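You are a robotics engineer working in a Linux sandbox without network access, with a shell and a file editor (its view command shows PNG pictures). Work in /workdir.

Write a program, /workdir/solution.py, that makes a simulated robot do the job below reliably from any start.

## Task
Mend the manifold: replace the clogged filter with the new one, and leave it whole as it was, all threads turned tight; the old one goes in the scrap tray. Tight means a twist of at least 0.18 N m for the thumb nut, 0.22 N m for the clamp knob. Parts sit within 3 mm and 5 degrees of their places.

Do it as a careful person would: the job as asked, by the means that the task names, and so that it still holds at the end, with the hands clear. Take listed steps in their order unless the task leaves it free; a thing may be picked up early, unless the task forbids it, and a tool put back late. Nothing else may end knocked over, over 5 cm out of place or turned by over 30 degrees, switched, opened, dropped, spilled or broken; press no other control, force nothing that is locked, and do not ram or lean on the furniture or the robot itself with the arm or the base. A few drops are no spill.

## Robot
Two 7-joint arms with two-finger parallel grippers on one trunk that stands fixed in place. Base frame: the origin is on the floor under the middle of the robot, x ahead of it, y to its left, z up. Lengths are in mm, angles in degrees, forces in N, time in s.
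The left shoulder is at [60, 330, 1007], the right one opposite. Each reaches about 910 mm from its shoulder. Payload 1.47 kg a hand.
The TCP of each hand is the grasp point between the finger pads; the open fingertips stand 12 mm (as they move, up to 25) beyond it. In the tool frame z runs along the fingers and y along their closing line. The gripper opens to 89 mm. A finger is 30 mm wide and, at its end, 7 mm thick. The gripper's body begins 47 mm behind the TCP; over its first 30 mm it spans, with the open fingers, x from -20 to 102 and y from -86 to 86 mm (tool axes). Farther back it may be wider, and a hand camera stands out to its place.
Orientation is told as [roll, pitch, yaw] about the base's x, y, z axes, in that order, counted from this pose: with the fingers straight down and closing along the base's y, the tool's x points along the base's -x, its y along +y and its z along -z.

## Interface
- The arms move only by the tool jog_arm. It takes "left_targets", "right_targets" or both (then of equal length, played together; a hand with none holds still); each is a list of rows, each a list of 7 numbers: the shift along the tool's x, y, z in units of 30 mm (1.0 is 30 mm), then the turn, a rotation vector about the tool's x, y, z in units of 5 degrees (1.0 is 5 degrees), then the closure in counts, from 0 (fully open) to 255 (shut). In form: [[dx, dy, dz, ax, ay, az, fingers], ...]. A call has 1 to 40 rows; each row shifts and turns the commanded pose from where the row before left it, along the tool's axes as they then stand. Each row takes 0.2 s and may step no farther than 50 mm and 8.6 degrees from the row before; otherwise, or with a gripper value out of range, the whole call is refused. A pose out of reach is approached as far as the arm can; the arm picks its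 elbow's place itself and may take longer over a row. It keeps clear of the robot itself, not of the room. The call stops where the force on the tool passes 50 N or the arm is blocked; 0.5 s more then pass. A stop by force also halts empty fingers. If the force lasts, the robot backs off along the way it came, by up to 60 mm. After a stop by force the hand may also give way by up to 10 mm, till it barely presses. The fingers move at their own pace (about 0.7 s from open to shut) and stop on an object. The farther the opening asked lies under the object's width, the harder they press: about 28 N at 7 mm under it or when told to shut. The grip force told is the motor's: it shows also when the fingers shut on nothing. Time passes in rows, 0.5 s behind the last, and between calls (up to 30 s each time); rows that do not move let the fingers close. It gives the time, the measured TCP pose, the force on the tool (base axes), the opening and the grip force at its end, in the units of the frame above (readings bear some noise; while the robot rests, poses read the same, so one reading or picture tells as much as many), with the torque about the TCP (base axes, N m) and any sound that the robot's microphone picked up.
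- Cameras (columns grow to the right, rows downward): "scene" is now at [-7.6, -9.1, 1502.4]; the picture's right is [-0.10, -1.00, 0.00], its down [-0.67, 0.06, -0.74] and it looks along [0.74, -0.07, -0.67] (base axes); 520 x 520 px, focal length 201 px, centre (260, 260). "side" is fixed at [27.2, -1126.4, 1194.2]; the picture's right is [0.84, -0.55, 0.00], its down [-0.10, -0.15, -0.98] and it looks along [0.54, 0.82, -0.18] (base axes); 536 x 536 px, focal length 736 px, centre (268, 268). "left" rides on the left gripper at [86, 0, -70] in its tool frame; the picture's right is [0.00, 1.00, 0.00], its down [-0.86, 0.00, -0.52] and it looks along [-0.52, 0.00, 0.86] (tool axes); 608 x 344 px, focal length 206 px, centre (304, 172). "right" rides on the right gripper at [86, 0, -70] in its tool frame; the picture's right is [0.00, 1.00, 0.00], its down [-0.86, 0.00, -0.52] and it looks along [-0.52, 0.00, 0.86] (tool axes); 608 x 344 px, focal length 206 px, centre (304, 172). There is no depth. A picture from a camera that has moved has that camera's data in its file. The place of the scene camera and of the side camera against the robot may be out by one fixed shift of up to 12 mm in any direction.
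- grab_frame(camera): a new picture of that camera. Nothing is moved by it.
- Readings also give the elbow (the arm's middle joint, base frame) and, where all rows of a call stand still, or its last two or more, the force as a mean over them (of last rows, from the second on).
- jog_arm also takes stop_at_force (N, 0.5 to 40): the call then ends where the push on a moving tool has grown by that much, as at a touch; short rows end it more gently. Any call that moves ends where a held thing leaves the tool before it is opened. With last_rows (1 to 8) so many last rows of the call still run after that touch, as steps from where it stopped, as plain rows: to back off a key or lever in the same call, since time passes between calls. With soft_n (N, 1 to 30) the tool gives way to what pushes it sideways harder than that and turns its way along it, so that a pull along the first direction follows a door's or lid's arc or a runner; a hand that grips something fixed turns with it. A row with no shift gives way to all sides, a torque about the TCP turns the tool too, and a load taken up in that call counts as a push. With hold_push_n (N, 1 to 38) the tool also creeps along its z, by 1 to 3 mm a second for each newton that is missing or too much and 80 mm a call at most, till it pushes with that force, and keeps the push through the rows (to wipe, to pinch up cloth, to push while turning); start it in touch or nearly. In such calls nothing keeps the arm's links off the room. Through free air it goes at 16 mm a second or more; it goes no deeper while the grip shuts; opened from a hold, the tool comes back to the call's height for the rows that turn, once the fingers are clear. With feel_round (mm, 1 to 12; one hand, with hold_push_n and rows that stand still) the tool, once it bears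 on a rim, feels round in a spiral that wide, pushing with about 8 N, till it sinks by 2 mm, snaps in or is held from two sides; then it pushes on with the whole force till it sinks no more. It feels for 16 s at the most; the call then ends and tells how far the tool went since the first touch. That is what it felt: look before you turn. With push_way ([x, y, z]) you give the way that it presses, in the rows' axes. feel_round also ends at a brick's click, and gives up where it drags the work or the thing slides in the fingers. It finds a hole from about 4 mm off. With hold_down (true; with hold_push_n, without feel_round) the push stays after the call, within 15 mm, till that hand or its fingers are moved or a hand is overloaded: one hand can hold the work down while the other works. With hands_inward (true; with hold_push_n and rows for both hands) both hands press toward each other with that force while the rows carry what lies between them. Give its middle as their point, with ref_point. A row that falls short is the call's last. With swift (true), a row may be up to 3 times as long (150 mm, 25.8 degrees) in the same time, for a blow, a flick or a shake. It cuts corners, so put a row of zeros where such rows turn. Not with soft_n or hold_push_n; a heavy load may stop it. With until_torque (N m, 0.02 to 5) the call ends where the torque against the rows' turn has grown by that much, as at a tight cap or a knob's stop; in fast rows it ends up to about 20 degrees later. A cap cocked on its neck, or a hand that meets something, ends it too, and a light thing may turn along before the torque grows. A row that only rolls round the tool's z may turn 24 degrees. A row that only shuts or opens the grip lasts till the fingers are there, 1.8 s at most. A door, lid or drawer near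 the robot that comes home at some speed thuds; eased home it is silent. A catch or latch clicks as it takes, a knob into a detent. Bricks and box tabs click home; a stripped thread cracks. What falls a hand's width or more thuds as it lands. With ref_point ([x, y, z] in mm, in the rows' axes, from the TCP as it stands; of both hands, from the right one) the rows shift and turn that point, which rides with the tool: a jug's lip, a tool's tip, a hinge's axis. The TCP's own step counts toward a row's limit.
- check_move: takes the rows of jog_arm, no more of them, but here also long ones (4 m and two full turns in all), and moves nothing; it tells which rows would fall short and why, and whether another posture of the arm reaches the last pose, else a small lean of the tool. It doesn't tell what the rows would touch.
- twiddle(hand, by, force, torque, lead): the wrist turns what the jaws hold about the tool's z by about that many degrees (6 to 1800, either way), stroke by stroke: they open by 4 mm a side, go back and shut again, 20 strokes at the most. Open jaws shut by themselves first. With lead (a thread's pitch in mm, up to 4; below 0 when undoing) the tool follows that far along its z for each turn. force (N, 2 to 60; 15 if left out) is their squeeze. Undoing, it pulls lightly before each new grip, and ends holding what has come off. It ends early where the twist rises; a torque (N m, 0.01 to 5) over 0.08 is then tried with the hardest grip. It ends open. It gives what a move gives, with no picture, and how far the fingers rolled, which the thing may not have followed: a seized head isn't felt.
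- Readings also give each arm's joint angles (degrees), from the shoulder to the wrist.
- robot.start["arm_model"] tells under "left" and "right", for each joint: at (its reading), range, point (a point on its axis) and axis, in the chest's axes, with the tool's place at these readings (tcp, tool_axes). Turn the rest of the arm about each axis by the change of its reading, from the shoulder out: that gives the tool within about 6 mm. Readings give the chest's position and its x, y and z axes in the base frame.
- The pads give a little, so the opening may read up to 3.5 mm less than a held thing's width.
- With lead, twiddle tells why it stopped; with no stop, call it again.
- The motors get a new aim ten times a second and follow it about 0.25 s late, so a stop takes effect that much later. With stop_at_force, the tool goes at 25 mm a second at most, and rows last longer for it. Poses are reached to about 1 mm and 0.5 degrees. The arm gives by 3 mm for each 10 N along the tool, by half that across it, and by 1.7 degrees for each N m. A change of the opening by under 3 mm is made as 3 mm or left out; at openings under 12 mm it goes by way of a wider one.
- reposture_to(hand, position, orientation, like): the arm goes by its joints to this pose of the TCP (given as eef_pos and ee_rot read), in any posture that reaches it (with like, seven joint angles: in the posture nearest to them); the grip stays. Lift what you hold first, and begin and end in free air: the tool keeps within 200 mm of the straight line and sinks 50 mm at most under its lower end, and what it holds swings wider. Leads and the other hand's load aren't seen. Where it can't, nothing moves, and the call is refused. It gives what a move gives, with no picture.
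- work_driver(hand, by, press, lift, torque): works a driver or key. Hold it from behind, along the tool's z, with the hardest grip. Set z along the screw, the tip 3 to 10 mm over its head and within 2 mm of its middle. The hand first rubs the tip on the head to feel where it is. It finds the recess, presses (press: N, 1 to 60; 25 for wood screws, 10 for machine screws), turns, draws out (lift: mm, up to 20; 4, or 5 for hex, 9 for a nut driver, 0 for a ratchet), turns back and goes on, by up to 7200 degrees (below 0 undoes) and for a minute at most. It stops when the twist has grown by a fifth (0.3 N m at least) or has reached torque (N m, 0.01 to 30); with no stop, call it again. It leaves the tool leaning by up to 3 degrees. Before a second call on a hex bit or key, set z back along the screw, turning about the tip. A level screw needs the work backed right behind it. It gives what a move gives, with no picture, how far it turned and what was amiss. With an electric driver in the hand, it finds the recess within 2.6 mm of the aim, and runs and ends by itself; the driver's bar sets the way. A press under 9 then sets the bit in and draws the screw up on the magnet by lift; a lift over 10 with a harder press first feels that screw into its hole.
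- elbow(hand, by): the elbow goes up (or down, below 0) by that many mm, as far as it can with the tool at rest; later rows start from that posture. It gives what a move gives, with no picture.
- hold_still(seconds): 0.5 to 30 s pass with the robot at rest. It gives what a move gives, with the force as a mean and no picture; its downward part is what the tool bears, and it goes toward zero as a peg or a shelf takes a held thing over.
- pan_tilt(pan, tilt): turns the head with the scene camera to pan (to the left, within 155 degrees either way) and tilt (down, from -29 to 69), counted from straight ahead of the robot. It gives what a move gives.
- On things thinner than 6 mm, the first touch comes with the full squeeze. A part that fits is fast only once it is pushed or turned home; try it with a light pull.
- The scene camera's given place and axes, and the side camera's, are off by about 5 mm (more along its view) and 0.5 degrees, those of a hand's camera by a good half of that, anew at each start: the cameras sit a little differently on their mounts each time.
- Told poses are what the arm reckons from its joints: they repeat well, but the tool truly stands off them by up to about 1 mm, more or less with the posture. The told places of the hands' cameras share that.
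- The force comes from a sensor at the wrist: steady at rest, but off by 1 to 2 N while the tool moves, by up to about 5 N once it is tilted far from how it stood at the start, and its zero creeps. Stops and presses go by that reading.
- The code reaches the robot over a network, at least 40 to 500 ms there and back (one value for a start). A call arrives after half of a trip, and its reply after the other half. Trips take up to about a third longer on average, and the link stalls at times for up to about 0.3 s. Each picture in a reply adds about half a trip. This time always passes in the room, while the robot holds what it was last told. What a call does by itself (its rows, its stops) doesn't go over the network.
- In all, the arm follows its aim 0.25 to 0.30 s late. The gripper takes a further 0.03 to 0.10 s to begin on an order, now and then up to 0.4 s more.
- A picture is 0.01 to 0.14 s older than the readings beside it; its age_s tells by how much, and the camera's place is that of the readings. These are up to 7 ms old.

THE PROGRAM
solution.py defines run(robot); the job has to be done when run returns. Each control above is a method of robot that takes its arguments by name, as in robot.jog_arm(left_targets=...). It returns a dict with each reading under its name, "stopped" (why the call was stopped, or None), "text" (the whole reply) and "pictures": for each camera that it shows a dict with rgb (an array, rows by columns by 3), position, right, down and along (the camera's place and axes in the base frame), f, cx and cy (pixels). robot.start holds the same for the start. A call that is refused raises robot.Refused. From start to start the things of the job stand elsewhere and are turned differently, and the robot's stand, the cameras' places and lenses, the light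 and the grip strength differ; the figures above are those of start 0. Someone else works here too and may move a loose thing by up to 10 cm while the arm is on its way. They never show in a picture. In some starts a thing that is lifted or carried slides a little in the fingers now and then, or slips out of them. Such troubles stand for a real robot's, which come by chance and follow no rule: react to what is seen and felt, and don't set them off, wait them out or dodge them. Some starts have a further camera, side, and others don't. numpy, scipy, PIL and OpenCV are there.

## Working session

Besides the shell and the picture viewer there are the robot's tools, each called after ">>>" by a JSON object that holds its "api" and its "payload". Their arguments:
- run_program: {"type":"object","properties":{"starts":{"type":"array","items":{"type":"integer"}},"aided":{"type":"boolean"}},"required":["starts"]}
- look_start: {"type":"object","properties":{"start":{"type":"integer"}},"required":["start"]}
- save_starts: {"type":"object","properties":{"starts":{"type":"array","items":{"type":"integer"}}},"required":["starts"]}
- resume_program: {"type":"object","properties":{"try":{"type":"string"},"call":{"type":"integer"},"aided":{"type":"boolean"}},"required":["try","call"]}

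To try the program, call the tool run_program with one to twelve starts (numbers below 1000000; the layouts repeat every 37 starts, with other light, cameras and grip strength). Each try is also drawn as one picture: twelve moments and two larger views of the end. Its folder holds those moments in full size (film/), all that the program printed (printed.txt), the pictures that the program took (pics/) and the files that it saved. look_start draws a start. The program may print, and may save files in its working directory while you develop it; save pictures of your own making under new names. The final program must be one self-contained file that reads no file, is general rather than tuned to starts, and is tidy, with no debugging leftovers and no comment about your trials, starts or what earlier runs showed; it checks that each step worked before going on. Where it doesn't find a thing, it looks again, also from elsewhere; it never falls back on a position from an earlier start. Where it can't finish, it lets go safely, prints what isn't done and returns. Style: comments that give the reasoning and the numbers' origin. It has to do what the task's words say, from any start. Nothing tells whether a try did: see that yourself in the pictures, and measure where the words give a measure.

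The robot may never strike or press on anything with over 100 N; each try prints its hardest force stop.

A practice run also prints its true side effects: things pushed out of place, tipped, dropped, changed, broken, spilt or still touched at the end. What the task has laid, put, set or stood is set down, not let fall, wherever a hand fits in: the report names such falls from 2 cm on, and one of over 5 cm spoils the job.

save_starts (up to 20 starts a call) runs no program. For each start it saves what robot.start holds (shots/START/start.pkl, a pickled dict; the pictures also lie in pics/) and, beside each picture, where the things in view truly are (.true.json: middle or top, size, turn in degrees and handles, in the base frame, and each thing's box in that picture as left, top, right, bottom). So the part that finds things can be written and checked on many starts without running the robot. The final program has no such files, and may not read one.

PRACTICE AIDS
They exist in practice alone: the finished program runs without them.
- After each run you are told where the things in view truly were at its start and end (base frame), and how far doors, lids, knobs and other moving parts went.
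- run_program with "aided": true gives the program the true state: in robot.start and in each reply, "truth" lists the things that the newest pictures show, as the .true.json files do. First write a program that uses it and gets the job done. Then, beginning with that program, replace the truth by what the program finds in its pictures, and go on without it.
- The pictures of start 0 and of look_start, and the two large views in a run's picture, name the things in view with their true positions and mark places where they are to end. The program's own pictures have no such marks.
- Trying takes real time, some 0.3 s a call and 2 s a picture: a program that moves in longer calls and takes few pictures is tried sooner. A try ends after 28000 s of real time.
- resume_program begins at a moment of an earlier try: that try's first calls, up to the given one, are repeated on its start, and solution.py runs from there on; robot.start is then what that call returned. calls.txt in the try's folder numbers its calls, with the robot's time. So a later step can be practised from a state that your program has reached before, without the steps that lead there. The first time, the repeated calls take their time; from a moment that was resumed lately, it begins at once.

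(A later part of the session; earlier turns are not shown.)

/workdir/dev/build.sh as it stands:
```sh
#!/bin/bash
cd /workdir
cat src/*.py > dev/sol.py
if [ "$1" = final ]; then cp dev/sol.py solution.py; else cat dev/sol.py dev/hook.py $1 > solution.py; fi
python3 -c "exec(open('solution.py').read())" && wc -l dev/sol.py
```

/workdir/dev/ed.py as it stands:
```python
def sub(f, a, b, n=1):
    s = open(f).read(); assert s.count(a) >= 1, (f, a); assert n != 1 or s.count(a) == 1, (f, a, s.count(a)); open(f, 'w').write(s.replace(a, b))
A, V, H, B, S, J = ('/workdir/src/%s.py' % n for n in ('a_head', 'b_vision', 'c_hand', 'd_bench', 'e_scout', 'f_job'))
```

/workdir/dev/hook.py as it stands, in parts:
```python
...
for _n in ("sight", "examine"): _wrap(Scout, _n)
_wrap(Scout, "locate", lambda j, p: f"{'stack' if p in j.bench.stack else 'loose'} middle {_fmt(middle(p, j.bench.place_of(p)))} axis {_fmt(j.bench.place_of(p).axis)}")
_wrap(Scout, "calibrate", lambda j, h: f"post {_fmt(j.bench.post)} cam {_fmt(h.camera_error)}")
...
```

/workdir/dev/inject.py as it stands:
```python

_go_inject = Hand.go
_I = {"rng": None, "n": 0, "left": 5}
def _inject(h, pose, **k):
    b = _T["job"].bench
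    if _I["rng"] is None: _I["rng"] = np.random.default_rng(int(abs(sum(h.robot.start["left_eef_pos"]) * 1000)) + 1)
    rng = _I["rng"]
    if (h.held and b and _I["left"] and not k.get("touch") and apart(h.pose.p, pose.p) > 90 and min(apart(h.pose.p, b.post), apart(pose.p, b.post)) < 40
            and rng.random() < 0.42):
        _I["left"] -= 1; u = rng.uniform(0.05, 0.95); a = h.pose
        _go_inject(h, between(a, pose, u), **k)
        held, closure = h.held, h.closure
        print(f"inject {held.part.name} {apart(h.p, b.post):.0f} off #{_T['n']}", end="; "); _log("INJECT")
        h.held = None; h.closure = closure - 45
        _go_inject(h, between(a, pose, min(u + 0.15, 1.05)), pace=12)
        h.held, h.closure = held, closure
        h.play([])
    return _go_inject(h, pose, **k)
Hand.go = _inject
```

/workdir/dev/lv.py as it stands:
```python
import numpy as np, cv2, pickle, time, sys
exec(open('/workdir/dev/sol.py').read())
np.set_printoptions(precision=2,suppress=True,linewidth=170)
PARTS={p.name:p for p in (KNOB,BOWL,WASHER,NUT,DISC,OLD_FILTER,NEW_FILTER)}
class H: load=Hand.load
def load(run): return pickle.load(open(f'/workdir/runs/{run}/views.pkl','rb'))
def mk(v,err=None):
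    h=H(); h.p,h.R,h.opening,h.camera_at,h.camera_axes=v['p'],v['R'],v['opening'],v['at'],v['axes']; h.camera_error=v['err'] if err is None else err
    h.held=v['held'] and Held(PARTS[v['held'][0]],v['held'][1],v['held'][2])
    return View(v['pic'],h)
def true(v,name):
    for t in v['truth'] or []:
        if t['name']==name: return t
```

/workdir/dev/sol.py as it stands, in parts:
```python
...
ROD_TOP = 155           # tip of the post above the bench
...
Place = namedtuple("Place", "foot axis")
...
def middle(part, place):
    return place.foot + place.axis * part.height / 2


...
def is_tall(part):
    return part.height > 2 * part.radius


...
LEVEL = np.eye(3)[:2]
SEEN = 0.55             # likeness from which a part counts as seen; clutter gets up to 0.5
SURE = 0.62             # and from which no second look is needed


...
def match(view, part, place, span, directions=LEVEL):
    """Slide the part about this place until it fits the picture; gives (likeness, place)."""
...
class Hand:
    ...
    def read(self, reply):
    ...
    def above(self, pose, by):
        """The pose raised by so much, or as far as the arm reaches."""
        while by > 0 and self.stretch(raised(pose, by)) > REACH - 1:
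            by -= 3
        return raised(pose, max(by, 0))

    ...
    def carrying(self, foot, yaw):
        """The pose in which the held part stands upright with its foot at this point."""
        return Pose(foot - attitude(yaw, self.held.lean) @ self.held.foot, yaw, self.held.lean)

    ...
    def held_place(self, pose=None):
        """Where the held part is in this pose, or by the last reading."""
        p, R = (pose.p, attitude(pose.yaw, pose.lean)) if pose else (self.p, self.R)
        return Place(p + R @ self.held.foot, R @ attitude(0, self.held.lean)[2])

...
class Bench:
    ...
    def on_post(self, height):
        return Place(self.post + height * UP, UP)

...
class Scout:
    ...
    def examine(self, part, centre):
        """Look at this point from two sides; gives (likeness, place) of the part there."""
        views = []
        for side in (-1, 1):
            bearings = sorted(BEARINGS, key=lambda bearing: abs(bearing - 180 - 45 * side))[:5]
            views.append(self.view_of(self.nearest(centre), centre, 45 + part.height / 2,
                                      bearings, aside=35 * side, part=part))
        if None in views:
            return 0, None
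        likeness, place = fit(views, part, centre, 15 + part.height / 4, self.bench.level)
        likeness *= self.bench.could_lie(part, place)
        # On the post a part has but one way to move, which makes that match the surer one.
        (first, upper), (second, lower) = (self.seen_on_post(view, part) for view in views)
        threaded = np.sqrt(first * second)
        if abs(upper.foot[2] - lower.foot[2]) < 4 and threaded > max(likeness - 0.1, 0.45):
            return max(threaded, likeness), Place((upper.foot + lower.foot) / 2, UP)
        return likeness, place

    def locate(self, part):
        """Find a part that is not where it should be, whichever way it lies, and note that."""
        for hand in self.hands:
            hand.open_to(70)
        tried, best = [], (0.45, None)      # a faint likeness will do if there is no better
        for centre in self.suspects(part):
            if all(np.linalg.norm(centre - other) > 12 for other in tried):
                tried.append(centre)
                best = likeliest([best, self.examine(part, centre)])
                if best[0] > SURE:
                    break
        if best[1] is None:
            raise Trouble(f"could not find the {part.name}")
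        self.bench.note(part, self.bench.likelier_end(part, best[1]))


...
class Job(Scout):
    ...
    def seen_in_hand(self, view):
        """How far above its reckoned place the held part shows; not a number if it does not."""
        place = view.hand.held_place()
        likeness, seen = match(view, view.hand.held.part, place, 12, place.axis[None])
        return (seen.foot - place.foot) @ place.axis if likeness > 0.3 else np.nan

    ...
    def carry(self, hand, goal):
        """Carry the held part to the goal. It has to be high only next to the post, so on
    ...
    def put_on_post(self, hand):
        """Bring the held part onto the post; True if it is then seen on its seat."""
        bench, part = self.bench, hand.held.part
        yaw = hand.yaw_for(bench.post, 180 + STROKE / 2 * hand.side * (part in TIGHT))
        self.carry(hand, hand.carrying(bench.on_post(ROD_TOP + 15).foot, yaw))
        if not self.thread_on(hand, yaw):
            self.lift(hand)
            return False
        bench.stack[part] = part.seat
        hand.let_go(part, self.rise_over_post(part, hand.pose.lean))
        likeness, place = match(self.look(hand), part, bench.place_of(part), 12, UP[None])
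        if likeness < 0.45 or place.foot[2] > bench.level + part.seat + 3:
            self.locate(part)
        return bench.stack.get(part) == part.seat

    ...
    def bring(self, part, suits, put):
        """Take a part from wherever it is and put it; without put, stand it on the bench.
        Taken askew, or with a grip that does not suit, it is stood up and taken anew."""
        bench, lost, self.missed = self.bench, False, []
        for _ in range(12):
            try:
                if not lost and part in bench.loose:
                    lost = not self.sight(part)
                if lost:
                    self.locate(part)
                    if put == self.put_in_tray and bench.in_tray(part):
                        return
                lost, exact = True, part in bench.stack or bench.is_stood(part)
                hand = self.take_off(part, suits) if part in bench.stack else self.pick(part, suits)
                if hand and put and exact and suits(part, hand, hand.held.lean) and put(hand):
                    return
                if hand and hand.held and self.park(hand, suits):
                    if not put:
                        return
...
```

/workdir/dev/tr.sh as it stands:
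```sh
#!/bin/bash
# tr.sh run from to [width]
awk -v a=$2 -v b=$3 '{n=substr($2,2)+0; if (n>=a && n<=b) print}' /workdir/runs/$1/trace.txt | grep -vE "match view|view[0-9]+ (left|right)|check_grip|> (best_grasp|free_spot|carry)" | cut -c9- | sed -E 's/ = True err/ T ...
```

```bash
cd /workdir; grep -E "go\(|Mishap" runs/062_start58/trace.txt | awk '{$1=$1};1' | sed -E 's/ = (True|False) err/ /; s/ z [0-9.]+ yaw -?[0-9]+ F .* J/ J/; s/\.[0-9][0-9]//g' | cut -c1-130 | head -16; grep -nE "^ *[0-9.]+ #[0-9]+ +! |STOP|SOUND|TRUTH filter bowl|< (best_grasp|free_spot|locate|park|set_down)" runs/062_start58/trace.txt | awk '{$1="";$2=""};1' | awk '{$1=$1};1' | cut -c1-140 | head -90
```

```text
310.8 #181 go(right,([561 -389 939],-186,42),pace=35)  [0 0 0] J [69, 20, -95, 132, -98, -28, 98]
312.9 #182 ! go(right,([639 -149 939],-162,0),pace=35) Mishap the right arm fell short of a pose
312.9 #182 ! take_off(fiber washer,fn) Mishap the right arm fell short of a pose
315.9 #185 go(right,([625 -193 939],-167,7),bound=True)  [0 0 0] J [25, 68, -72, 30, -113, -92, 163]
316.9 #186 go(right,([625 -193 939],-167,7),bound=True)  [0 0 0] J [25, 68, -72, 30, -113, -92, 163]
319.6 #187 go(right,([449 -400 1052],-167,7),bound=True)  [0 -0 -0] J [50, 31, -91, 95, -142, -81, 122]
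320.6 #188 go(right,([449 -400 1052],-167,7),bound=True)  [1 -0 -0] J [49, 31, -91, 95, -142, -82, 122]
321.7 #189 go(right,([449 -400 1052],-167,7),bound=True)  [1 -0 -0] J [49, 31, -91, 95, -142, -82, 122]
327.6 #191 go(right,([499 -280 1102],-90,0))  [0 0 0] J [33, -7, -25, 102, -3, 84, -80]
330.2 #192 go(right,([608 -133 927],-117,0),pace=35)  [0 1 -0] J [35, 24, -19, 92, 9, 64, -48]
331.5 #194 go(right,([608 -133 937],-117,0),pace=35)  [0 -0 0] J [35, 24, -19, 91, 8, 65, -48]
334.8 #195 go(right,([623 -180 937],-207,0),pace=35)  [-0 0 0] J [42, 26, -34, 91, 16, 67, 32]
335.8 #196 go(right,([623 -180 927],-207,0),pace=35)  [0 -0 0] J [42, 27, -34, 92, 16, 65, 32]
338.5 #198 go(right,([623 -180 932],-207,0),pace=35)  [0 0 -0] J [42, 27, -34, 91, 16, 66, 32]
340.5 #199 go(right,([639 -149 932],-162,0),pace=35)  [0 -0 0] J [37, 30, -26, 83, 14, 68, -8]
341.6 #200 go(right,([639 -149 928],-162,0),pace=35)  [0 -0 0] J [37, 31, -26, 84, 14, 68, -8]
#182 ! go(right,([639.72 -149.69 939.11],-162.73,0),pace=35) Mishap the right arm fell short of a pose
#182 ! take_off(fiber washer,fn) Mishap the right arm fell short of a pose
#193 TRUTH filter bowl [640.0, -150.0, 831.0] tilt 0
#197 < locate = None stack middle [639.72 -149.69 880.11] axis [0.00 0.00 1.00]
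#207 < free_spot = ([569.72 -289.69 740.11],([569.52 -289.76 765.30],-160.48,0.00))
#216 < set_down = True
#217 < park = True
#227 TRUTH filter bowl [639.0, -150.0, 954.0] tilt 0
#227 < free_spot = ([579.72 -9.69 740.11],([579.99 -9.61 825.20],-163.36,0.00))
#230 STOP stopped in row 4 (right hand): the held thing left the tool; the commanded pose is now the measured one
#230 SOUND heard: thud
#230 ! go(right,([580.26 -9.53 865.20],-162.73,0),pace=35) Dropped the filter bowl slipped from the fingers
#230 ! carry(right,([579.99 -9.61 865.20],-163.36,0.00)) Dropped the filter bowl slipped from the fingers
#230 ! park(right,fn) Dropped the filter bowl slipped from the fingers
#236 TRUTH filter bowl [579.0, -11.0, 787.0] tilt 0
#238 < locate = None loose middle [577.85 -10.82 787.11] axis [0.00 0.00 1.00]
#238 < best_grasp = (right,180,0)
#251 TRUTH filter bowl [579.0, -10.0, 787.0] tilt 0
#253 TRUTH filter bowl [578.0, -10.0, 807.0] tilt 1
#253 < free_spot = ([579.72 -9.69 740.11],([580.10 -9.46 824.60],-148.36,0.00))
#255 TRUTH filter bowl [580.0, -9.0, 807.0] tilt 1
#258 TRUTH filter bowl [581.0, -10.0, 807.0] tilt 1
#258 < set_down = False
#258 < free_spot = ([579.72 -9.69 740.11],([580.10 -9.46 824.60],-148.36,0.00))
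#262 TRUTH filter bowl [581.0, -9.0, 807.0] tilt 1
#262 < set_down = False
#262 < free_spot = ([579.72 -9.69 740.11],([580.10 -9.46 824.60],-148.36,0.00))
#266 TRUTH filter bowl [581.0, -10.0, 807.0] tilt 0
#266 < set_down = False
#266 < free_spot = ([579.72 -9.69 740.11],([580.10 -9.46 824.60],-148.36,0.00))
#270 < set_down = False
#270 ! park(right,fn) Mishap could not stand the filter bowl on the bench
#277 TRUTH filter bowl [581.0, -9.0, 787.0] tilt 0
#279 < locate = None loose middle [580.14 -9.19 787.11] axis [0.00 0.00 1.00]
#279 < best_grasp = (right,180,0)
#294 TRUTH filter bowl [581.0, -8.0, 827.0] tilt 0
#294 < free_spot = ([579.72 -9.69 740.11],([579.59 -9.77 825.50],-148.36,0.00))
#296 TRUTH filter bowl [581.0, -10.0, 827.0] tilt 0
#300 < set_down = True
#301 TRUTH filter bowl [581.0, -10.0, 787.0] tilt 0
#301 < park = True
#358 < free_spot = ([649.72 -299.69 740.11],([649.93 -299.88 767.30],-42.06,0.00))
#367 < set_down = True
#368 < park = True
#378 < free_spot = ([659.72 -379.69 740.11],([659.44 -379.74 766.20],-169.74,0.00))
#387 < set_down = True
#388 < park = True
#409 < set_down = True
#414 < best_grasp = (right,180,0)
#442 < best_grasp = (right,180,0)
#486 < best_grasp = (right,180,0)
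#583 < best_grasp = (right,180,0)
#595 TRUTH filter bowl [581.0, -9.0, 787.0] tilt 0
#597 TRUTH filter bowl [581.0, -9.0, 827.0] tilt 0
#601 TRUTH filter bowl [641.0, -150.0, 957.0] tilt 0
#606 TRUTH filter bowl [641.0, -150.0, 852.0] tilt 0
#610 TRUTH filter bowl [641.0, -149.0, 852.0] tilt 0
#629 TRUTH filter bowl [641.0, -150.0, 852.0] tilt 1
#655 TRUTH filter bowl [640.0, -150.0, 831.0] tilt 0
#659 < best_grasp = (right,180,0)
#731 < best_grasp = (right,180,0)
```

```bash
cd /workdir; cat dev/t_slide.py; awk '{n=substr($2,2)+0; if (n>=249 && n<=259) print}' runs/062_start58/trace.txt | grep -E "match|TRUTH|go\(|grip\(r" | grep -v "> check" | awk '{$1=$1};1' | sed -E 's/ J \[.*//' | cut -c1-170; echo; dev/tr.sh 062_start58 593 655 130 | grep -E "touch|grip|TRUTH|measure" | head -40
```

```text
exec(open('/workdir/dev/lv.py').read())
import glob,os
n=0
for d in sum((sorted(glob.glob(f'runs/{a}_*')) for a in sys.argv[1:]),[]):
    V=load(os.path.basename(d)); base=None
    for i,v in enumerate(V):
        if not v['held'] or not v['stack']: continue
        p=PARTS[v['held'][0]]; view=None
        ms=[m for m in v['matches'] if m[0]==p.name and m[2]==12]
        if not ms: continue
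        m=ms[0]; place=Place(*m[1]); est=(m[5][0]-place.foot)@place.axis if m[4]>0.3 else np.nan
        t=true(v,p.name); tr=(np.array(t['centre'])-middle(p,place))@place.axis if t else np.nan
        if v['stack'][-1].startswith('lift'): base=(est,tr,m[4]); continue
        n+=1; e,tt=est-base[0],tr-base[1]
        if abs(e)>1.5 or abs(tt)>1.8:
            view=mk(v); stay=match(view,p,Place(place.foot+np.nan_to_num(base[0])*place.axis,place.axis),0.5,place.axis[None])[0]
            print(d[5:8],d[-2:],i,p.name[-6:],v['stack'][-2].split(':')[0],f"est {e:.1f} true {tt:.1f} like {m[4]:.2f} stay {stay:.2f} first {base[2]:.2f} base {base[0]:.1f} {base[1]:.1f}",'tilt',t and t['tilt'])
print(n)
424.6 #249 go(right,([577.24 -10.28 824.55],-148.28,0),pace=0.80,touch=3) = True err [-0.04 0.18 -0.15] z 824.4 yaw -148 F [0.40 -0.10 -0.60] M -0.010 w 69.6 g 0.1
425.6 #250 grip(right,filter bowl,([577.24 -10.28 740.11],[0.00 0.00 1.00])) = True err [0.26 0.18 0.05] z 824.6 yaw -148 F [0.20 -0.10 -0.10] M -0.010 w 50.8 g 24.6
425.6 #251 TRUTH filter bowl [579.0, -10.0, 787.0] tilt 0
425.6 #251 match view12 filter bowl 0.77 at [577.45 -10.31 739.62] axis [-0.00 -0.00 1.00] moved [0.00 0.00 -0.49]
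428.5 #252 go(right,([577.24 -10.28 864.64],-148.28,0),pace=5,touch=15) = True err [0.26 -0.02 0.46] z 865.1 yaw -148 F [0.50 0.10 -2.30] M -0.010 w 50.8 g 24.6
428.5 #253 TRUTH filter bowl [578.0, -10.0, 807.0] tilt 1
428.5 #253 match view13 filter bowl 0.23 at [577.26 -10.44 766.75] axis [-0.00 -0.00 1.00] moved [0.02 0.01 -13.86]
429.7 #254 go(right,([580.10 -9.46 864.60],-148.36,0.00),pace=18) = True err [-0.70 0.36 0.10] z 864.7 yaw -148 F [0.40 -0.10 -2.30] M 0.010 w 50.8 g 24.8
429.7 #255 TRUTH filter bowl [580.0, -9.0, 807.0] tilt 1
429.7 #255 match view14 clamp knob 0.55 at [568.76 -391.57 740.11] axis [0.00 0.00 1.00] moved [-6.79 -31.94 0.00]
429.7 #255 match view14 filter bowl 0.22 at [579.16 -9.24 766.45] axis [-0.00 -0.00 1.00] moved [0.02 0.01 -13.76]
431.9 #256 go(right,([580.10 -9.46 831.60],-148.36,0.00),pace=5,touch=6) = False err [0.00 0.00 0.00] z 844.9 yaw -148 F [0.70 0.30 -1.20] M 0.000 w 50.8 g 24.3
433.2 #257 go(right,([580.10 -9.46 864.60],-148.36,0.00),pace=10) = True err [-0.10 -0.44 0.00] z 864.6 yaw -148 F [0.50 -0.10 -2.30] M -0.010 w 50.8 g 24.6
433.2 #258 TRUTH filter bowl [581.0, -10.0, 807.0] tilt 1
433.2 #258 match view15 clamp knob 0.54 at [569.68 -390.13 740.11] axis [0.00 0.00 1.00] moved [-7.87 -32.50 0.00]
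433.2 #258 match view15 filter bowl 0.24 at [579.62 -10.14 766.35] axis [0.00 0.00 1.00] moved [0.00 0.00 -13.76]
433.2 #259 match view16 filter bowl 0.24 at [579.62 -10.14 766.35] axis [0.00 0.00 1.00] moved [0.00 0.00 -13.76]

#593 go(right,([579.3 -8.9 824.5],-148.2,0),touch=3) T [0.2 -0.2 -0.1] F [0.4 0.5 -0.5] w 70.3 J [35, 35, -5, 91, 3, 53, -2]
#594 grip(right,filter bowl,([579.3 -8.9 740.1],[0.0 0.0 1.0])) T [0.2 -0.1 1.2] F [0.8 0.1 0.0] w 50.8 J [35, 35, -5, 91, 3, 53, 
#595 TRUTH filter bowl [581.0, -9.0, 787.0] tilt 0
#596 go(right,([579.3 -8.9 864.5],-148.2,0),touch=15) T [0.4 -0.1 1.0] F [0.5 0.3 -2.0] w 50.8 J [35, 32, -5, 88, 3, 58, -2]
#597 TRUTH filter bowl [581.0, -9.0, 827.0] tilt 0
#601 TRUTH filter bowl [641.0, -150.0, 957.0] tilt 0
#604 go(right,([639.8 -149.6 863.8],-162.7,0.0),touch=5,bound=True) F [0.0 0.0 0.0] F [-0.4 0.1 -2.1] w 50.8 J [26, 31, -11, 88, 6
#606 TRUTH filter bowl [641.0, -150.0, 852.0] tilt 0
#608 go(right,([639.8 -149.6 863.8],-162.7,0.0),touch=5,bound=True) F [0.0 0.0 0.0] F [-0.6 0.0 -2.3] w 50.8 J [26, 31, -11, 88, 6
#610 TRUTH filter bowl [641.0, -149.0, 852.0] tilt 0
#612 go(right,([640.6 -149.6 863.8],-162.7,0.0),touch=5,bound=True) F [0.0 0.0 0.0] F [-1.1 -0.1 -0.7] w 50.8 J [26, 31, -11, 88, 
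#615 go(right,([640.2 -148.9 863.8],-162.7,0.0),touch=5,bound=True) F [0.0 0.0 0.0] F [-0.5 -0.6 -0.6] w 50.8 J [26, 31, -11, 88, 
#618 go(right,([639.4 -148.9 863.8],-162.7,0.0),touch=5,bound=True) F [0.0 0.0 0.0] F [-0.5 -0.3 -0.8] w 50.8 J [25, 31, -11, 87, 
#621 go(right,([639.0 -149.6 863.8],-162.7,0.0),touch=5,bound=True) F [0.0 0.0 0.0] F [0.8 -1.9 -2.6] w 50.8 J [26, 31, -11, 88, 6
#624 go(right,([639.4 -150.3 863.8],-162.7,0.0),touch=5,bound=True) F [0.0 0.0 0.0] F [0.0 0.2 -1.9] w 50.8 J [26, 31, -11, 88, 6,
#627 go(right,([640.2 -150.3 863.8],-162.7,0.0),touch=5,bound=True) F [0.0 0.0 0.0] F [-1.3 -0.2 -0.7] w 50.8 J [25, 31, -11, 88, 
#629 TRUTH filter bowl [641.0, -150.0, 852.0] tilt 1
#631 go(right,([641.4 -149.6 863.8],-162.7,0.0),touch=5,bound=True) F [0.0 0.0 0.0] F [-1.0 -0.1 -0.7] w 50.8 J [26, 31, -11, 87, 
#634 go(right,([641.2 -148.8 863.8],-162.7,0.0),touch=5,bound=True) F [0.0 0.0 0.0] F [-1.0 -0.2 -1.0] w 50.8 J [25, 31, -10, 87, 
#637 go(right,([640.6 -148.2 863.8],-162.7,0.0),touch=5,bound=True) F [0.0 0.0 0.0] F [-1.1 -0.6 -0.8] w 50.8 J [25, 31, -10, 87, 
#640 go(right,([639.8 -148.0 863.8],-162.7,0.0),touch=5,bound=True) F [0.0 0.0 0.0] F [-0.5 -1.4 -1.0] w 50.8 J [26, 31, -10, 87, 
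#643 go(right,([639.0 -148.2 863.8],-162.7,0.0),touch=5,bound=True) F [0.0 0.0 0.0] F [-0.1 -0.7 -0.6] w 50.8 J [25, 30, -10, 88, 
#646 go(right,([638.4 -148.8 863.8],-162.7,0.0),touch=5,bound=True) F [0.0 0.0 0.0] F [0.9 -1.4 -2.2] w 50.8 J [25, 30, -10, 89, 6
#649 go(right,([638.2 -149.6 863.8],-162.7,0.0),touch=5,bound=True) F [0.0 0.0 0.0] F [0.9 -1.1 -0.2] w 50.8 J [25, 31, -10, 89, 6
#652 go(right,([638.4 -150.4 863.8],-162.7,0.0),touch=5,bound=True) F [0.0 0.0 0.0] F [0.7 0.1 0.2] w 50.8 J [25, 31, -10, 89, 6, 
#655 TRUTH filter bowl [640.0, -150.0, 831.0] tilt 0
```

```bash
cd /workdir; cat > /tmp/e.py <<'E'
exec(open('/workdir/dev/ed.py').read())
sub(J,'''        place = view.hand.held_place()
        likeness, seen = match(view, view.hand.held.part, place, 12, place.axis[None])''','''        part, place = view.hand.held.part, view.hand.held_place()
        likeness, seen = match(view, part, place, 6 + 0.7 * part.bite, place.axis[None])''')
E
python3 /tmp/e.py; dev/build.sh; cat > dev/t_slide.py <<'E'
exec(open('/workdir/dev/lv.py').read())
import glob,os
n=0
for d in sum((sorted(glob.glob(f'runs/{a}_*')) for a in sys.argv[1:]),[]):
    if not os.path.exists(d+'/views.pkl'): continue
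    V=load(os.path.basename(d)); base=None
    for i,v in enumerate(V):
        if not v['held'] or not v['stack']: continue
        p=PARTS[v['held'][0]]
        ms=[m for m in v['matches'] if m[0]==p.name and len(m[3])==1]
        if not ms: continue
        m=ms[0]; place=Place(*m[1]); l,pl=match(mk(v),p,place,6+0.7*p.bite,place.axis[None]); est=(pl.foot-place.foot)@place.axis if l>0.3 else np.nan
        t=true(v,p.name); tr=(np.array(t['centre'])-middle(p,place))@place.axis if t else np.nan
        if v['stack'][-1].startswith('lift'): base=(est,tr,l); continue
        if base is None: continue
        n+=1; e,tt=est-base[0],tr-base[1]
        if abs(e)>1.5 or abs(tt)>1.8:
            print(d[5:8],d[-2:],i,p.name[-6:],v['stack'][-2].split(':')[0],f"est {e:.1f} true {tt:.1f} like {l:.2f} first {base[2]:.2f} base {base[0]:.1f} {base[1]:.1f}",'tilt',t and t['tilt'])
print(n)
E
python3 dev/t_slide.py 050 051 052 053 058 062 | grep -v "058 56" | head -60
```

```text
1582 dev/sol.py
053 37 16 washer lift est -2.8 true 0.3 like 0.56 first 0.50 base 2.0 -0.2 tilt 0
053 37 17 washer park est 2.0 true 3.0 like 0.51 first 0.50 base 2.0 -0.2 tilt 0
053 37 69 washer thread_on est -1.8 true -0.8 like 0.56 first 0.80 base 1.1 -0.2 tilt 0
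053 39 54 d disc thread_on est -1.6 true -1.8 like 0.90 first 0.92 base 0.8 -0.6 tilt 0
053 41 32 filter lift est 2.0 true -0.1 like 0.87 first 0.80 base 1.8 -0.0 tilt 0
053 41 33 filter put_in_tray est -0.9 true -2.1 like 0.92 first 0.80 base 1.8 -0.0 tilt 0
053 43 32 filter lift est 2.2 true 0.7 like 0.83 first 0.81 base 0.3 -0.0 tilt 0
053 43 33 filter put_in_tray est 0.4 true -2.6 like 0.89 first 0.81 base 0.3 -0.0 tilt 1
053 44 32 filter lift est 2.0 true -0.4 like 0.84 first 0.81 base 1.6 -0.7 tilt 0
053 44 33 filter put_in_tray est -0.2 true -2.8 like 0.93 first 0.81 base 1.6 -0.7 tilt 0
053 47 72 r bowl thread_on est 4.9 true 0.3 like 0.61 first 0.88 base 1.5 -0.1 tilt 3
053 47 73 r bowl thread_on est -5.0 true -4.8 like 0.56 first 0.88 base 1.5 -0.1 tilt 0
053 48 81 washer lift est -2.2 true -0.1 like 0.62 first 0.79 base 1.3 0.2 tilt 0
053 48 82 washer thread_on est 0.1 true 2.4 like 0.63 first 0.79 base 1.3 0.2 tilt 0
058 53 24 p knob park est -3.4 true 0.5 like 0.84 first 0.53 base 4.3 0.9 tilt 90
058 58 29 p knob lift est 1.5 true 0.0 like 0.90 first 0.90 base -2.2 0.6 tilt 53
062 58 13 r bowl lift est -20.9 true -20.5 like 0.78 first 0.77 base -0.5 -0.1 tilt 1
062 58 14 r bowl park est -20.9 true -20.1 like 0.79 first 0.77 base -0.5 -0.1 tilt 1
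062 58 15 r bowl set_down est -20.7 true -20.0 like 0.79 first 0.77 base -0.5 -0.1 tilt 1
062 58 16 r bowl park est -20.7 true -20.0 like 0.79 first 0.77 base -0.5 -0.1 tilt 1
062 58 17 r bowl set_down est -20.6 true -20.0 like 0.79 first 0.77 base -0.5 -0.1 tilt 1
062 58 18 r bowl park est -20.6 true -20.0 like 0.80 first 0.77 base -0.5 -0.1 tilt 1
062 58 19 r bowl set_down est -20.5 true -19.9 like 0.79 first 0.77 base -0.5 -0.1 tilt 0
062 58 20 r bowl park est -20.5 true -19.9 like 0.80 first 0.77 base -0.5 -0.1 tilt 0
062 58 21 r bowl set_down est -20.1 true -19.9 like 0.79 first 0.77 base -0.5 -0.1 tilt 0
492
```

```bash
cd /workdir; cat > /tmp/e.py <<'E'
exec(open('/workdir/dev/ed.py').read())
sub(S,'''    def locate(self, part):
        """Find a part that is not where it should be, whichever way it lies, and note that."""''','''    def locate(self, part, trusting=True):
        """Find a part that is not where it should be, whichever way it lies, and note that.
        If trusting, a faint likeness will do where there is no better."""''')
sub(S,'''        tried, best = [], (0.45, None)      # a faint likeness will do if there is no better
''','''        tried, best = [], (FAINT if trusting else SURE, None)
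''')
sub(S,"                if best[0] > SURE:\n                    break","                if best[0] > PLAIN:\n                    break")
sub(V,'''SEEN = 0.55             # likeness from which a part counts as seen; clutter gets up to 0.5
SURE = 0.62             # and from which no second look is needed
''','''# Grades of likeness. Clutter gets up to 0.5, or 0.65 if the part may lie any way round.
FAINT, SEEN, SURE, PLAIN = 0.45, 0.55, 0.62, 0.7
''')
sub(S,"threaded > max(likeness - 0.1, 0.45)","threaded > max(likeness - 0.1, FAINT)")
sub(J,"if likeness < 0.45 or place","if likeness < FAINT or place")
sub(J,'''                if lost:
                    self.locate(part)
''','''                if lost:
                    self.locate(part, trusting=len(self.missed) < 2)
''')
sub(J,'''        self.carry(hand, hand.carrying(bench.on_post(ROD_TOP + 15).foot, yaw))
''','''        # A tall part can slide far in the fingers, so it passes higher over the post's tip.
        self.carry(hand, hand.above(hand.carrying(bench.on_post(ROD_TOP + 15).foot, yaw), 12 * is_tall(part)))
''')
E
python3 /tmp/e.py; sed -i 's/_wrap(Scout, "locate", lambda j, p:/_wrap(Scout, "locate", lambda j, p, *a:/' dev/hook.py; dev/build.sh dev/inject.py
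```

```text
1584 dev/sol.py
```

>>> {"api": "run_program", "payload": {"starts": [60,61,62,63,64,65,66,67,68,70,71,72], "aided": true}}

```text
start 60: the program ran to its end; ended at 1396 s after 777 calls; force stops 0; side effects: none; picture: runs/063_start60/film.png
truly, at the start (base frame, mm): bowl seal middle [640.0, -50.0, 782.0], turned -90.0 degrees; new filter middle [629.0, -226.0, 770.0], turned 176.0 degrees; filter bowl middle [640.0, -50.0, 831.0], turned -90.0 degrees; fiber washer middle [640.0, -50.0, 880.0], turned -90.0 degrees; clamp knob middle [640.0, -50.0, 894.0], turned -90.0 degrees; scrap top [688.0, 294.0, 744.0], turned -53.0 degrees
truly, at the end (base frame, mm): bowl seal middle [640.0, -50.0, 782.0], turned -90.0 degrees; new filter middle [640.0, -49.0, 818.0], turned -169.0 degrees; filter bowl middle [640.0, -50.0, 831.0], turned -36.0 degrees; fiber washer middle [640.0, -50.0, 880.0], turned -60.0 degrees; clamp knob middle [640.0, -50.0, 894.0], turned -90.0 degrees; clogged filter middle [690.0, 297.0, 774.0], turned 112.0 degrees; scrap top [688.0, 294.0, 744.0], turned -53.0 degrees; scrap tray middle [688.0, 294.0, 755.0], turned -53.0 degrees
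Note: the thumb nut slipped from the fingers.
inject thumb nut 85 off #226; Note: the thumb nut slipped from the fingers.
Note: the thumb nut slipped from the fingers.
Note: the thumb nut slipped from the fingers.
Note: the clogged filter slipped from the fingers.
inject filter bowl 131 off #626; Note: the filter bowl slipped from the fingers.
t 1396.3 calls 777 views 132 cpu 87

start 61: the program ran to its end; ended at 571 s after 351 calls; force stops 0; side effects: mf washer on the floor; picture: runs/063_start61/film.png
truly, at the start (base frame, mm): bowl seal middle [640.0, -50.0, 782.0], turned -90.0 degrees; new filter middle [602.0, -429.0, 770.0], turned -5.0 degrees; filter bowl middle [640.0, -50.0, 831.0], turned -90.0 degrees; fiber washer middle [640.0, -50.0, 880.0], turned -90.0 degrees; clamp knob middle [640.0, -50.0, 894.0], turned -90.0 degrees; scrap top [749.0, 289.0, 744.0], turned -121.0 degrees
truly, at the end (base frame, mm): bowl seal middle [640.0, -50.0, 782.0], turned -90.0 degrees; new filter middle [602.0, -429.0, 770.0], turned -5.0 degrees; filter bowl middle [640.0, -50.0, 831.0], turned -90.0 degrees; fiber washer middle [961.0, -2338.0, 11.0], turned 101.0 degrees; clamp knob middle [580.0, -189.0, 752.0], turned 169.0 degrees; scrap top [760.0, 283.0, 744.0], turned -118.0 degrees
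inject fiber washer 70 off #119; Note: the fiber washer slipped from the fingers.
Stopped: could not handle the fiber washer.
Not done: take off the fiber washer; take off the filter bowl; take off the thumb nut; take off the end disc; put the clogged filter in the scrap tray; fit the new filter; fit the end disc; fit the thumb nut; fit the filter bowl; fit the fiber washer; fit the clamp knob.
t 570.8 calls 351 views 63 cpu 51

start 62: the program ran to its end; ended at 878 s after 498 calls; force stops 0; side effects: none; picture: runs/063_start62/film.png
truly, at the start (base frame, mm): bowl seal middle [640.0, -100.0, 782.0], turned -90.0 degrees; new filter middle [646.0, -279.0, 770.0], turned 49.0 degrees; filter bowl middle [640.0, -100.0, 831.0], turned -90.0 degrees; fiber washer middle [640.0, -100.0, 880.0], turned -90.0 degrees; clamp knob middle [640.0, -100.0, 894.0], turned -90.0 degrees; scrap top [611.0, 103.0, 744.0], turned -125.0 degrees; scrap tray middle [611.0, 103.0, 755.0], turned -125.0 degrees
truly, at the end (base frame, mm): bowl seal middle [640.0, -100.0, 782.0], turned -90.0 degrees; filter core middle [641.0, -100.0, 818.0], turned -90.0 degrees; new filter middle [657.0, -177.0, 760.0], turned 144.0 degrees; end disc middle [570.0, -230.0, 743.0], turned -85.0 degrees; filter bowl middle [761.0, -370.0, 787.0], turned -89.0 degrees; fiber washer middle [580.0, -360.0, 742.0], turned -114.0 degrees; thumb nut middle [581.0, -440.0, 745.0], turned 138.0 degrees; clamp knob middle [730.0, -220.0, 752.0], turned 153.0 degrees; clogged filter middle [613.0, 99.0, 774.0], turned -88.0 degrees; scrap top [611.0, 103.0, 744.0], turned -125.0 degrees
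inject filter bowl 115 off #138; Note: the filter bowl slipped from the fingers.
inject new filter 103 off #303; Note: the new filter slipped from the fingers.
Note: there is no free way for the right hand.
Note: the right arm fell short of a pose.
Stopped: could not handle the new filter.
Not done: fit the new filter; fit the end disc; fit the thumb nut; fit the filter bowl; fit the fiber washer; fit the clamp knob.
t 878.1 calls 498 views 68 cpu 72

start 63: the program ran to its end; ended at 712 s after 437 calls; force stops 0; side effects: none; picture: runs/063_start63/film.png
truly, at the start (base frame, mm): bowl seal middle [640.0, -50.0, 782.0], turned -90.0 degrees; new filter middle [725.0, -222.0, 770.0], turned -161.0 degrees; filter bowl middle [640.0, -50.0, 831.0], turned -90.0 degrees; clamp knob middle [640.0, -50.0, 894.0], turned -90.0 degrees; scrap top [660.0, 283.0, 744.0], turned -67.0 degrees
truly, at the end (base frame, mm): bowl seal middle [640.0, -50.0, 782.0], turned -90.0 degrees; new filter middle [725.0, -222.0, 770.0], turned -161.0 degrees; filter bowl middle [640.0, -50.0, 831.0], turned -90.0 degrees; fiber washer middle [723.0, 219.0, 751.0], turned 40.0 degrees; clamp knob middle [590.0, -225.0, 752.0], turned -27.0 degrees; scrap top [661.0, 282.0, 744.0], turned -67.0 degrees; scrap tray middle [661.0, 282.0, 755.0], turned -67.0 degrees
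inject clamp knob 56 off #99; Note: the clamp knob slipped from the fingers.
inject fiber washer 28 off #179; Note: the fiber washer slipped from the fingers.
Stopped: could not handle the fiber washer.
Not done: take off the fiber washer; take off the filter bowl; take off the thumb nut; take off the end disc; put the clogged filter in the scrap tray; fit the new filter; fit the end disc; fit the thumb nut; fit the filter bowl; fit the fiber washer; fit the clamp knob.
t 712.1 calls 437 views 71 cpu 77

start 64: the program ran to its end; ended at 848 s after 458 calls; force stops 0; side effects: mf filter on the floor; picture: runs/063_start64/film.png
truly, at the start (base frame, mm): bowl seal middle [640.0, 0.0, 782.0], turned -90.0 degrees; new filter middle [674.0, -288.0, 770.0], turned 47.0 degrees; filter bowl middle [640.0, 0.0, 831.0], turned -90.0 degrees; fiber washer middle [640.0, 0.0, 880.0], turned -90.0 degrees; clamp knob middle [640.0, 0.0, 894.0], turned -90.0 degrees; scrap top [781.0, 327.0, 744.0], turned -52.0 degrees
truly, at the end (base frame, mm): bowl seal middle [640.0, 0.0, 782.0], turned -90.0 degrees; filter core middle [640.0, 0.0, 818.0], turned -90.0 degrees; new filter middle [363.0, -365.0, 14.0], turned 78.0 degrees; end disc middle [740.0, 169.0, 743.0], turned -103.0 degrees; filter bowl middle [580.0, -139.0, 787.0], turned -88.0 degrees; fiber washer middle [660.0, 150.0, 742.0], turned -93.0 degrees; thumb nut middle [610.0, 210.0, 745.0], turned -177.0 degrees; clamp knob middle [579.0, 140.0, 752.0], turned 175.0 degrees; clogged filter middle [782.0, 329.0, 774.0], turned -164.0 degrees; scrap top [781.0, 327.0, 744.0], turned -52.0 degrees
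inject clogged filter 40 off #250; Note: the clogged filter slipped from the fingers.
inject new filter 119 off #367; Note: the new filter slipped from the fingers.
inject new filter 66 off #420; Note: the new filter slipped from the fingers.
Stopped: could not find the new filter.
Not done: fit the new filter; fit the end disc; fit the thumb nut; fit the filter bowl; fit the fiber washer; fit the clamp knob.
t 848.1 calls 458 views 87 cpu 42

start 65: the program ran to its end; ended at 1898 s after 804 calls; force stops 0; side effects: none; picture: runs/063_start65/film.png
truly, at the start (base frame, mm): bowl seal middle [640.0, 0.0, 782.0], turned -90.0 degrees; new filter middle [668.0, -221.0, 770.0], turned 114.0 degrees; filter bowl middle [640.0, 0.0, 831.0], turned -90.0 degrees; fiber washer middle [640.0, 0.0, 880.0], turned -90.0 degrees; clamp knob middle [640.0, 0.0, 894.0], turned -90.0 degrees; scrap top [696.0, 282.0, 744.0], turned -101.0 degrees; scrap tray middle [696.0, 282.0, 755.0], turned -101.0 degrees
truly, at the end (base frame, mm): bowl seal middle [640.0, 0.0, 782.0], turned -90.0 degrees; filter core middle [640.0, 0.0, 818.0], turned -90.0 degrees; new filter middle [676.0, -186.0, 770.0], turned -62.0 degrees; filter bowl middle [595.0, 410.0, 787.0], turned 66.0 degrees; fiber washer middle [721.0, 129.0, 742.0], turned -92.0 degrees; thumb nut middle [580.0, -140.0, 745.0], turned -180.0 degrees; clamp knob middle [550.0, 197.0, 752.0], turned 175.0 degrees; clogged filter middle [692.0, 284.0, 774.0], turned -94.0 degrees; scrap top [696.0, 282.0, 744.0], turned -101.0 degrees; scrap tray middle [696.0, 282.0, 755.0], turned -101.0 degrees
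inject filter bowl 69 off #140; Note: the filter bowl slipped from the fingers.
Note: the left arm fell short of a pose.
Note: could not stand the filter bowl on the bench.
Note: the left arm fell short of a pose.
inject thumb nut 110 off #622; Note: the thumb nut slipped from the fingers.
inject end disc 124 off #673; Note: the end disc slipped from the fingers.
inject new filter 19 off #763; Note: the new filter slipped from the fingers.
Note: the right arm fell short of a pose.
Stopped: the right arm fell short of a pose.
Not done: fit the new filter; fit the end disc; fit the thumb nut; fit the filter bowl; fit the fiber washer; fit the clamp knob.
t 1898.1 calls 804 views 192 cpu 641

start 66: the program ran to its end; ended at 561 s after 250 calls; force stops 0; side effects: mf bowl on the floor; picture: runs/063_start66/film.png
truly, at the start (base frame, mm): bowl seal middle [690.0, -100.0, 782.0], turned -90.0 degrees; new filter middle [603.0, -185.0, 770.0], turned -63.0 degrees; filter bowl middle [690.0, -100.0, 831.0], turned -90.0 degrees; clamp knob middle [690.0, -100.0, 894.0], turned -90.0 degrees; scrap top [707.0, 246.0, 744.0], turned -81.0 degrees
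truly, at the end (base frame, mm): bowl seal middle [690.0, -100.0, 782.0], turned -90.0 degrees; new filter middle [603.0, -185.0, 770.0], turned -63.0 degrees; filter bowl middle [185.0, -449.0, 25.0], turned -70.0 degrees; fiber washer middle [630.0, 40.0, 742.0], turned -91.0 degrees; thumb nut middle [690.0, -100.0, 859.0], turned -90.0 degrees; clamp knob middle [679.0, -251.0, 752.0], turned 168.0 degrees; clogged filter middle [690.0, -100.0, 818.0], turned -90.0 degrees; scrap top [707.0, 246.0, 744.0], turned -81.0 degrees; scrap tray middle [707.0, 246.0, 755.0], turned -81.0 degrees
inject filter bowl 67 off #139; Note: the filter bowl slipped from the fingers.
Stopped: could not find the filter bowl.
Not done: take off the filter bowl; take off the thumb nut; take off the end disc; put the clogged filter in the scrap tray; fit the new filter; fit the end disc; fit the thumb nut; fit the filter bowl; fit the fiber washer; fit the clamp knob.
t 560.7 calls 250 views 54 cpu 152

start 67: the program ran to its end; ended at 625 s after 374 calls; force stops 0; side effects: none; picture: runs/063_start67/film.png
truly, at the start (base frame, mm): bowl seal middle [640.0, -100.0, 782.0], turned -90.0 degrees; new filter middle [661.0, -277.0, 770.0], turned -11.0 degrees; filter bowl middle [640.0, -100.0, 831.0], turned -90.0 degrees; fiber washer middle [640.0, -100.0, 880.0], turned -90.0 degrees; clamp knob middle [640.0, -100.0, 894.0], turned -90.0 degrees; scrap top [722.0, 234.0, 744.0], turned -99.0 degrees
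truly, at the end (base frame, mm): bowl seal middle [639.0, -100.0, 782.0], turned -92.0 degrees; new filter middle [661.0, -277.0, 770.0], turned -11.0 degrees; filter bowl middle [639.0, -100.0, 831.0], turned -93.0 degrees; fiber washer middle [695.0, -133.0, 745.0], turned -130.0 degrees; clamp knob middle [580.0, 40.0, 752.0], turned 180.0 degrees; scrap top [722.0, 234.0, 744.0], turned -99.0 degrees; scrap tray middle [722.0, 234.0, 755.0], turned -99.0 degrees
inject fiber washer 84 off #119; Note: the fiber washer slipped from the fingers.
Stopped: could not handle the fiber washer.
Not done: take off the fiber washer; take off the filter bowl; take off the thumb nut; take off the end disc; put the clogged filter in the scrap tray; fit the new filter; fit the end disc; fit the thumb nut; fit the filter bowl; fit the fiber washer; fit the clamp knob.
t 624.6 calls 374 views 58 cpu 46

start 68: the program ran to its end; ended at 3554 s after 1464 calls; force stops 0; side effects: none; picture: runs/063_start68/film.png
truly, at the start (base frame, mm): bowl seal middle [640.0, -50.0, 782.0], turned -90.0 degrees; new filter middle [683.0, -320.0, 770.0], turned -21.0 degrees; filter bowl middle [640.0, -50.0, 831.0], turned -90.0 degrees; fiber washer middle [640.0, -50.0, 880.0], turned -90.0 degrees; clamp knob middle [640.0, -50.0, 894.0], turned -90.0 degrees; scrap top [615.0, 263.0, 744.0], turned -60.0 degrees
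truly, at the end (base frame, mm): bowl seal middle [640.0, -50.0, 782.0], turned -90.0 degrees; new filter middle [641.0, -50.0, 818.0], turned -31.0 degrees; filter bowl middle [640.0, -50.0, 831.0], turned -128.0 degrees; fiber washer middle [640.0, -50.0, 880.0], turned -139.0 degrees; clamp knob middle [640.0, -50.0, 894.0], turned -70.0 degrees; clogged filter middle [611.0, 270.0, 774.0], turned 20.0 degrees; scrap top [616.0, 263.0, 744.0], turned -60.0 degrees; scrap tray middle [616.0, 263.0, 755.0], turned -60.0 degrees
inject fiber washer 47 off #119; Note: the fiber washer slipped from the fingers.
inject filter bowl 45 off #206; Note: the filter bowl slipped from the fingers.
Note: the left arm fell short of a pose.
Note: the right arm fell short of a pose.
Note: the left arm fell short of a pose.
inject end disc 131 off #759; Note: the end disc slipped from the fingers.
inject clogged filter 30 off #834; Note: the clogged filter slipped from the fingers.
inject thumb nut 87 off #997; Note: the thumb nut slipped from the fingers.
t 3553.7 calls 1464 views 333 cpu 876

start 70: the program ran to its end; ended at 2292 s after 1263 calls; force stops 0; side effects: none; picture: runs/063_start70/film.png
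truly, at the start (base frame, mm): bowl seal middle [640.0, -100.0, 782.0], turned -90.0 degrees; new filter middle [538.0, -199.0, 770.0], turned 51.0 degrees; filter bowl middle [640.0, -100.0, 831.0], turned -90.0 degrees; fiber washer middle [640.0, -100.0, 880.0], turned -90.0 degrees; clamp knob middle [640.0, -100.0, 894.0], turned -90.0 degrees; scrap top [680.0, 163.0, 744.0], turned -69.0 degrees
truly, at the end (base frame, mm): bowl seal middle [640.0, -99.0, 782.0], turned -90.0 degrees; new filter middle [639.0, -100.0, 818.0], turned -128.0 degrees; filter bowl middle [640.0, -100.0, 831.0], turned -35.0 degrees; fiber washer middle [640.0, -100.0, 880.0], turned -105.0 degrees; clamp knob middle [640.0, -100.0, 894.0], turned -74.0 degrees; clogged filter middle [681.0, 161.0, 774.0], turned -39.0 degrees; scrap top [680.0, 163.0, 744.0], turned -69.0 degrees; scrap tray middle [680.0, 163.0, 755.0], turned -69.0 degrees
inject filter bowl 14 off #139; Note: the filter bowl slipped from the fingers.
Note: the right arm fell short of a pose.
Note: the right arm was stopped on its way.
Note: the right arm fell short of a pose.
inject thumb nut 51 off #401; Note: the thumb nut slipped from the fingers.
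Note: the thumb nut is caught.
inject clogged filter 123 off #641; Note: the clogged filter slipped from the fingers.
inject new filter 117 off #727; Note: the new filter slipped from the fingers.
inject new filter 66 off #776; Note: the new filter slipped from the fingers.
t 2292.5 calls 1263 views 235 cpu 336

start 71: the program ran to its end; ended at 1012 s after 635 calls; force stops 0; side effects: none; picture: runs/063_start71/film.png
truly, at the start (base frame, mm): bowl seal middle [640.0, -50.0, 782.0], turned -90.0 degrees; new filter middle [529.0, -70.0, 770.0], turned 29.0 degrees; filter bowl middle [640.0, -50.0, 831.0], turned -90.0 degrees; fiber washer middle [640.0, -50.0, 880.0], turned -90.0 degrees; clamp knob middle [640.0, -50.0, 894.0], turned -90.0 degrees; scrap top [819.0, 249.0, 744.0], turned -128.0 degrees
truly, at the end (base frame, mm): bowl seal middle [640.0, -50.0, 782.0], turned -90.0 degrees; filter core middle [640.0, -50.0, 818.0], turned -90.0 degrees; new filter middle [529.0, -70.0, 770.0], turned 29.0 degrees; end disc middle [681.0, -300.0, 743.0], turned 133.0 degrees; filter bowl middle [590.0, 101.0, 787.0], turned -92.0 degrees; fiber washer middle [690.0, -210.0, 742.0], turned 28.0 degrees; thumb nut middle [600.0, -280.0, 745.0], turned -179.0 degrees; clamp knob middle [590.0, -200.0, 752.0], turned 167.0 degrees; clogged filter middle [569.0, -359.0, 770.0], turned -86.0 degrees; scrap top [819.0, 249.0, 744.0], turned -128.0 degrees
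inject fiber washer 62 off #119; Note: the fiber washer slipped from the fingers.
inject thumb nut 120 off #243; Note: the thumb nut slipped from the fingers.
inject end disc 45 off #293; Note: the end disc slipped from the fingers.
Stopped: could not handle the clogged filter.
Not done: put the clogged filter in the scrap tray; fit the new filter; fit the end disc; fit the thumb nut; fit the filter bowl; fit the fiber washer; fit the clamp knob.
t 1012.3 calls 635 views 136 cpu 75

start 72: the program ran to its end; ended at 1159 s after 445 calls; force stops 0; side effects: none; picture: runs/063_start72/film.png
truly, at the start (base frame, mm): bowl seal middle [640.0, -50.0, 782.0], turned -90.0 degrees; new filter middle [739.0, -268.0, 770.0], turned 98.0 degrees; filter bowl middle [640.0, -50.0, 831.0], turned -90.0 degrees; fiber washer middle [640.0, -50.0, 880.0], turned -90.0 degrees; clamp knob middle [640.0, -50.0, 894.0], turned -90.0 degrees; scrap top [689.0, 215.0, 744.0], turned -101.0 degrees
truly, at the end (base frame, mm): bowl seal middle [640.0, -50.0, 782.0], turned -90.0 degrees; new filter middle [739.0, -268.0, 770.0], turned 98.0 degrees; filter bowl middle [940.0, 593.0, 765.0], turned -143.0 degrees; fiber washer middle [731.0, -170.0, 742.0], turned -85.0 degrees; thumb nut middle [640.0, -50.0, 859.0], turned -90.0 degrees; clamp knob middle [591.0, -201.0, 752.0], turned 167.0 degrees; clogged filter middle [640.0, -50.0, 818.0], turned -90.0 degrees; scrap top [692.0, 216.0, 744.0], turned -100.0 degrees; scrap tray middle [692.0, 216.0, 755.0], turned -100.0 degrees
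inject fiber washer 105 off #119; Note: the fiber washer slipped from the fingers.
Note: the filter bowl slipped from the fingers.
inject filter bowl 12 off #186; Note: the filter bowl slipped from the fingers.
Note: the right arm fell short of a pose.
inject filter bowl 93 off #280; Note: the filter bowl slipped from the fingers.
Note: the left arm fell short of a pose.
Stopped: could not find the filter bowl.
Not done: take off the filter bowl; take off the thumb nut; take off the end disc; put the clogged filter in the scrap tray; fit the new filter; fit the end disc; fit the thumb nut; fit the filter bowl; fit the fiber washer; fit the clamp knob.
t 1158.7 calls 445 views 94 cpu 334
```

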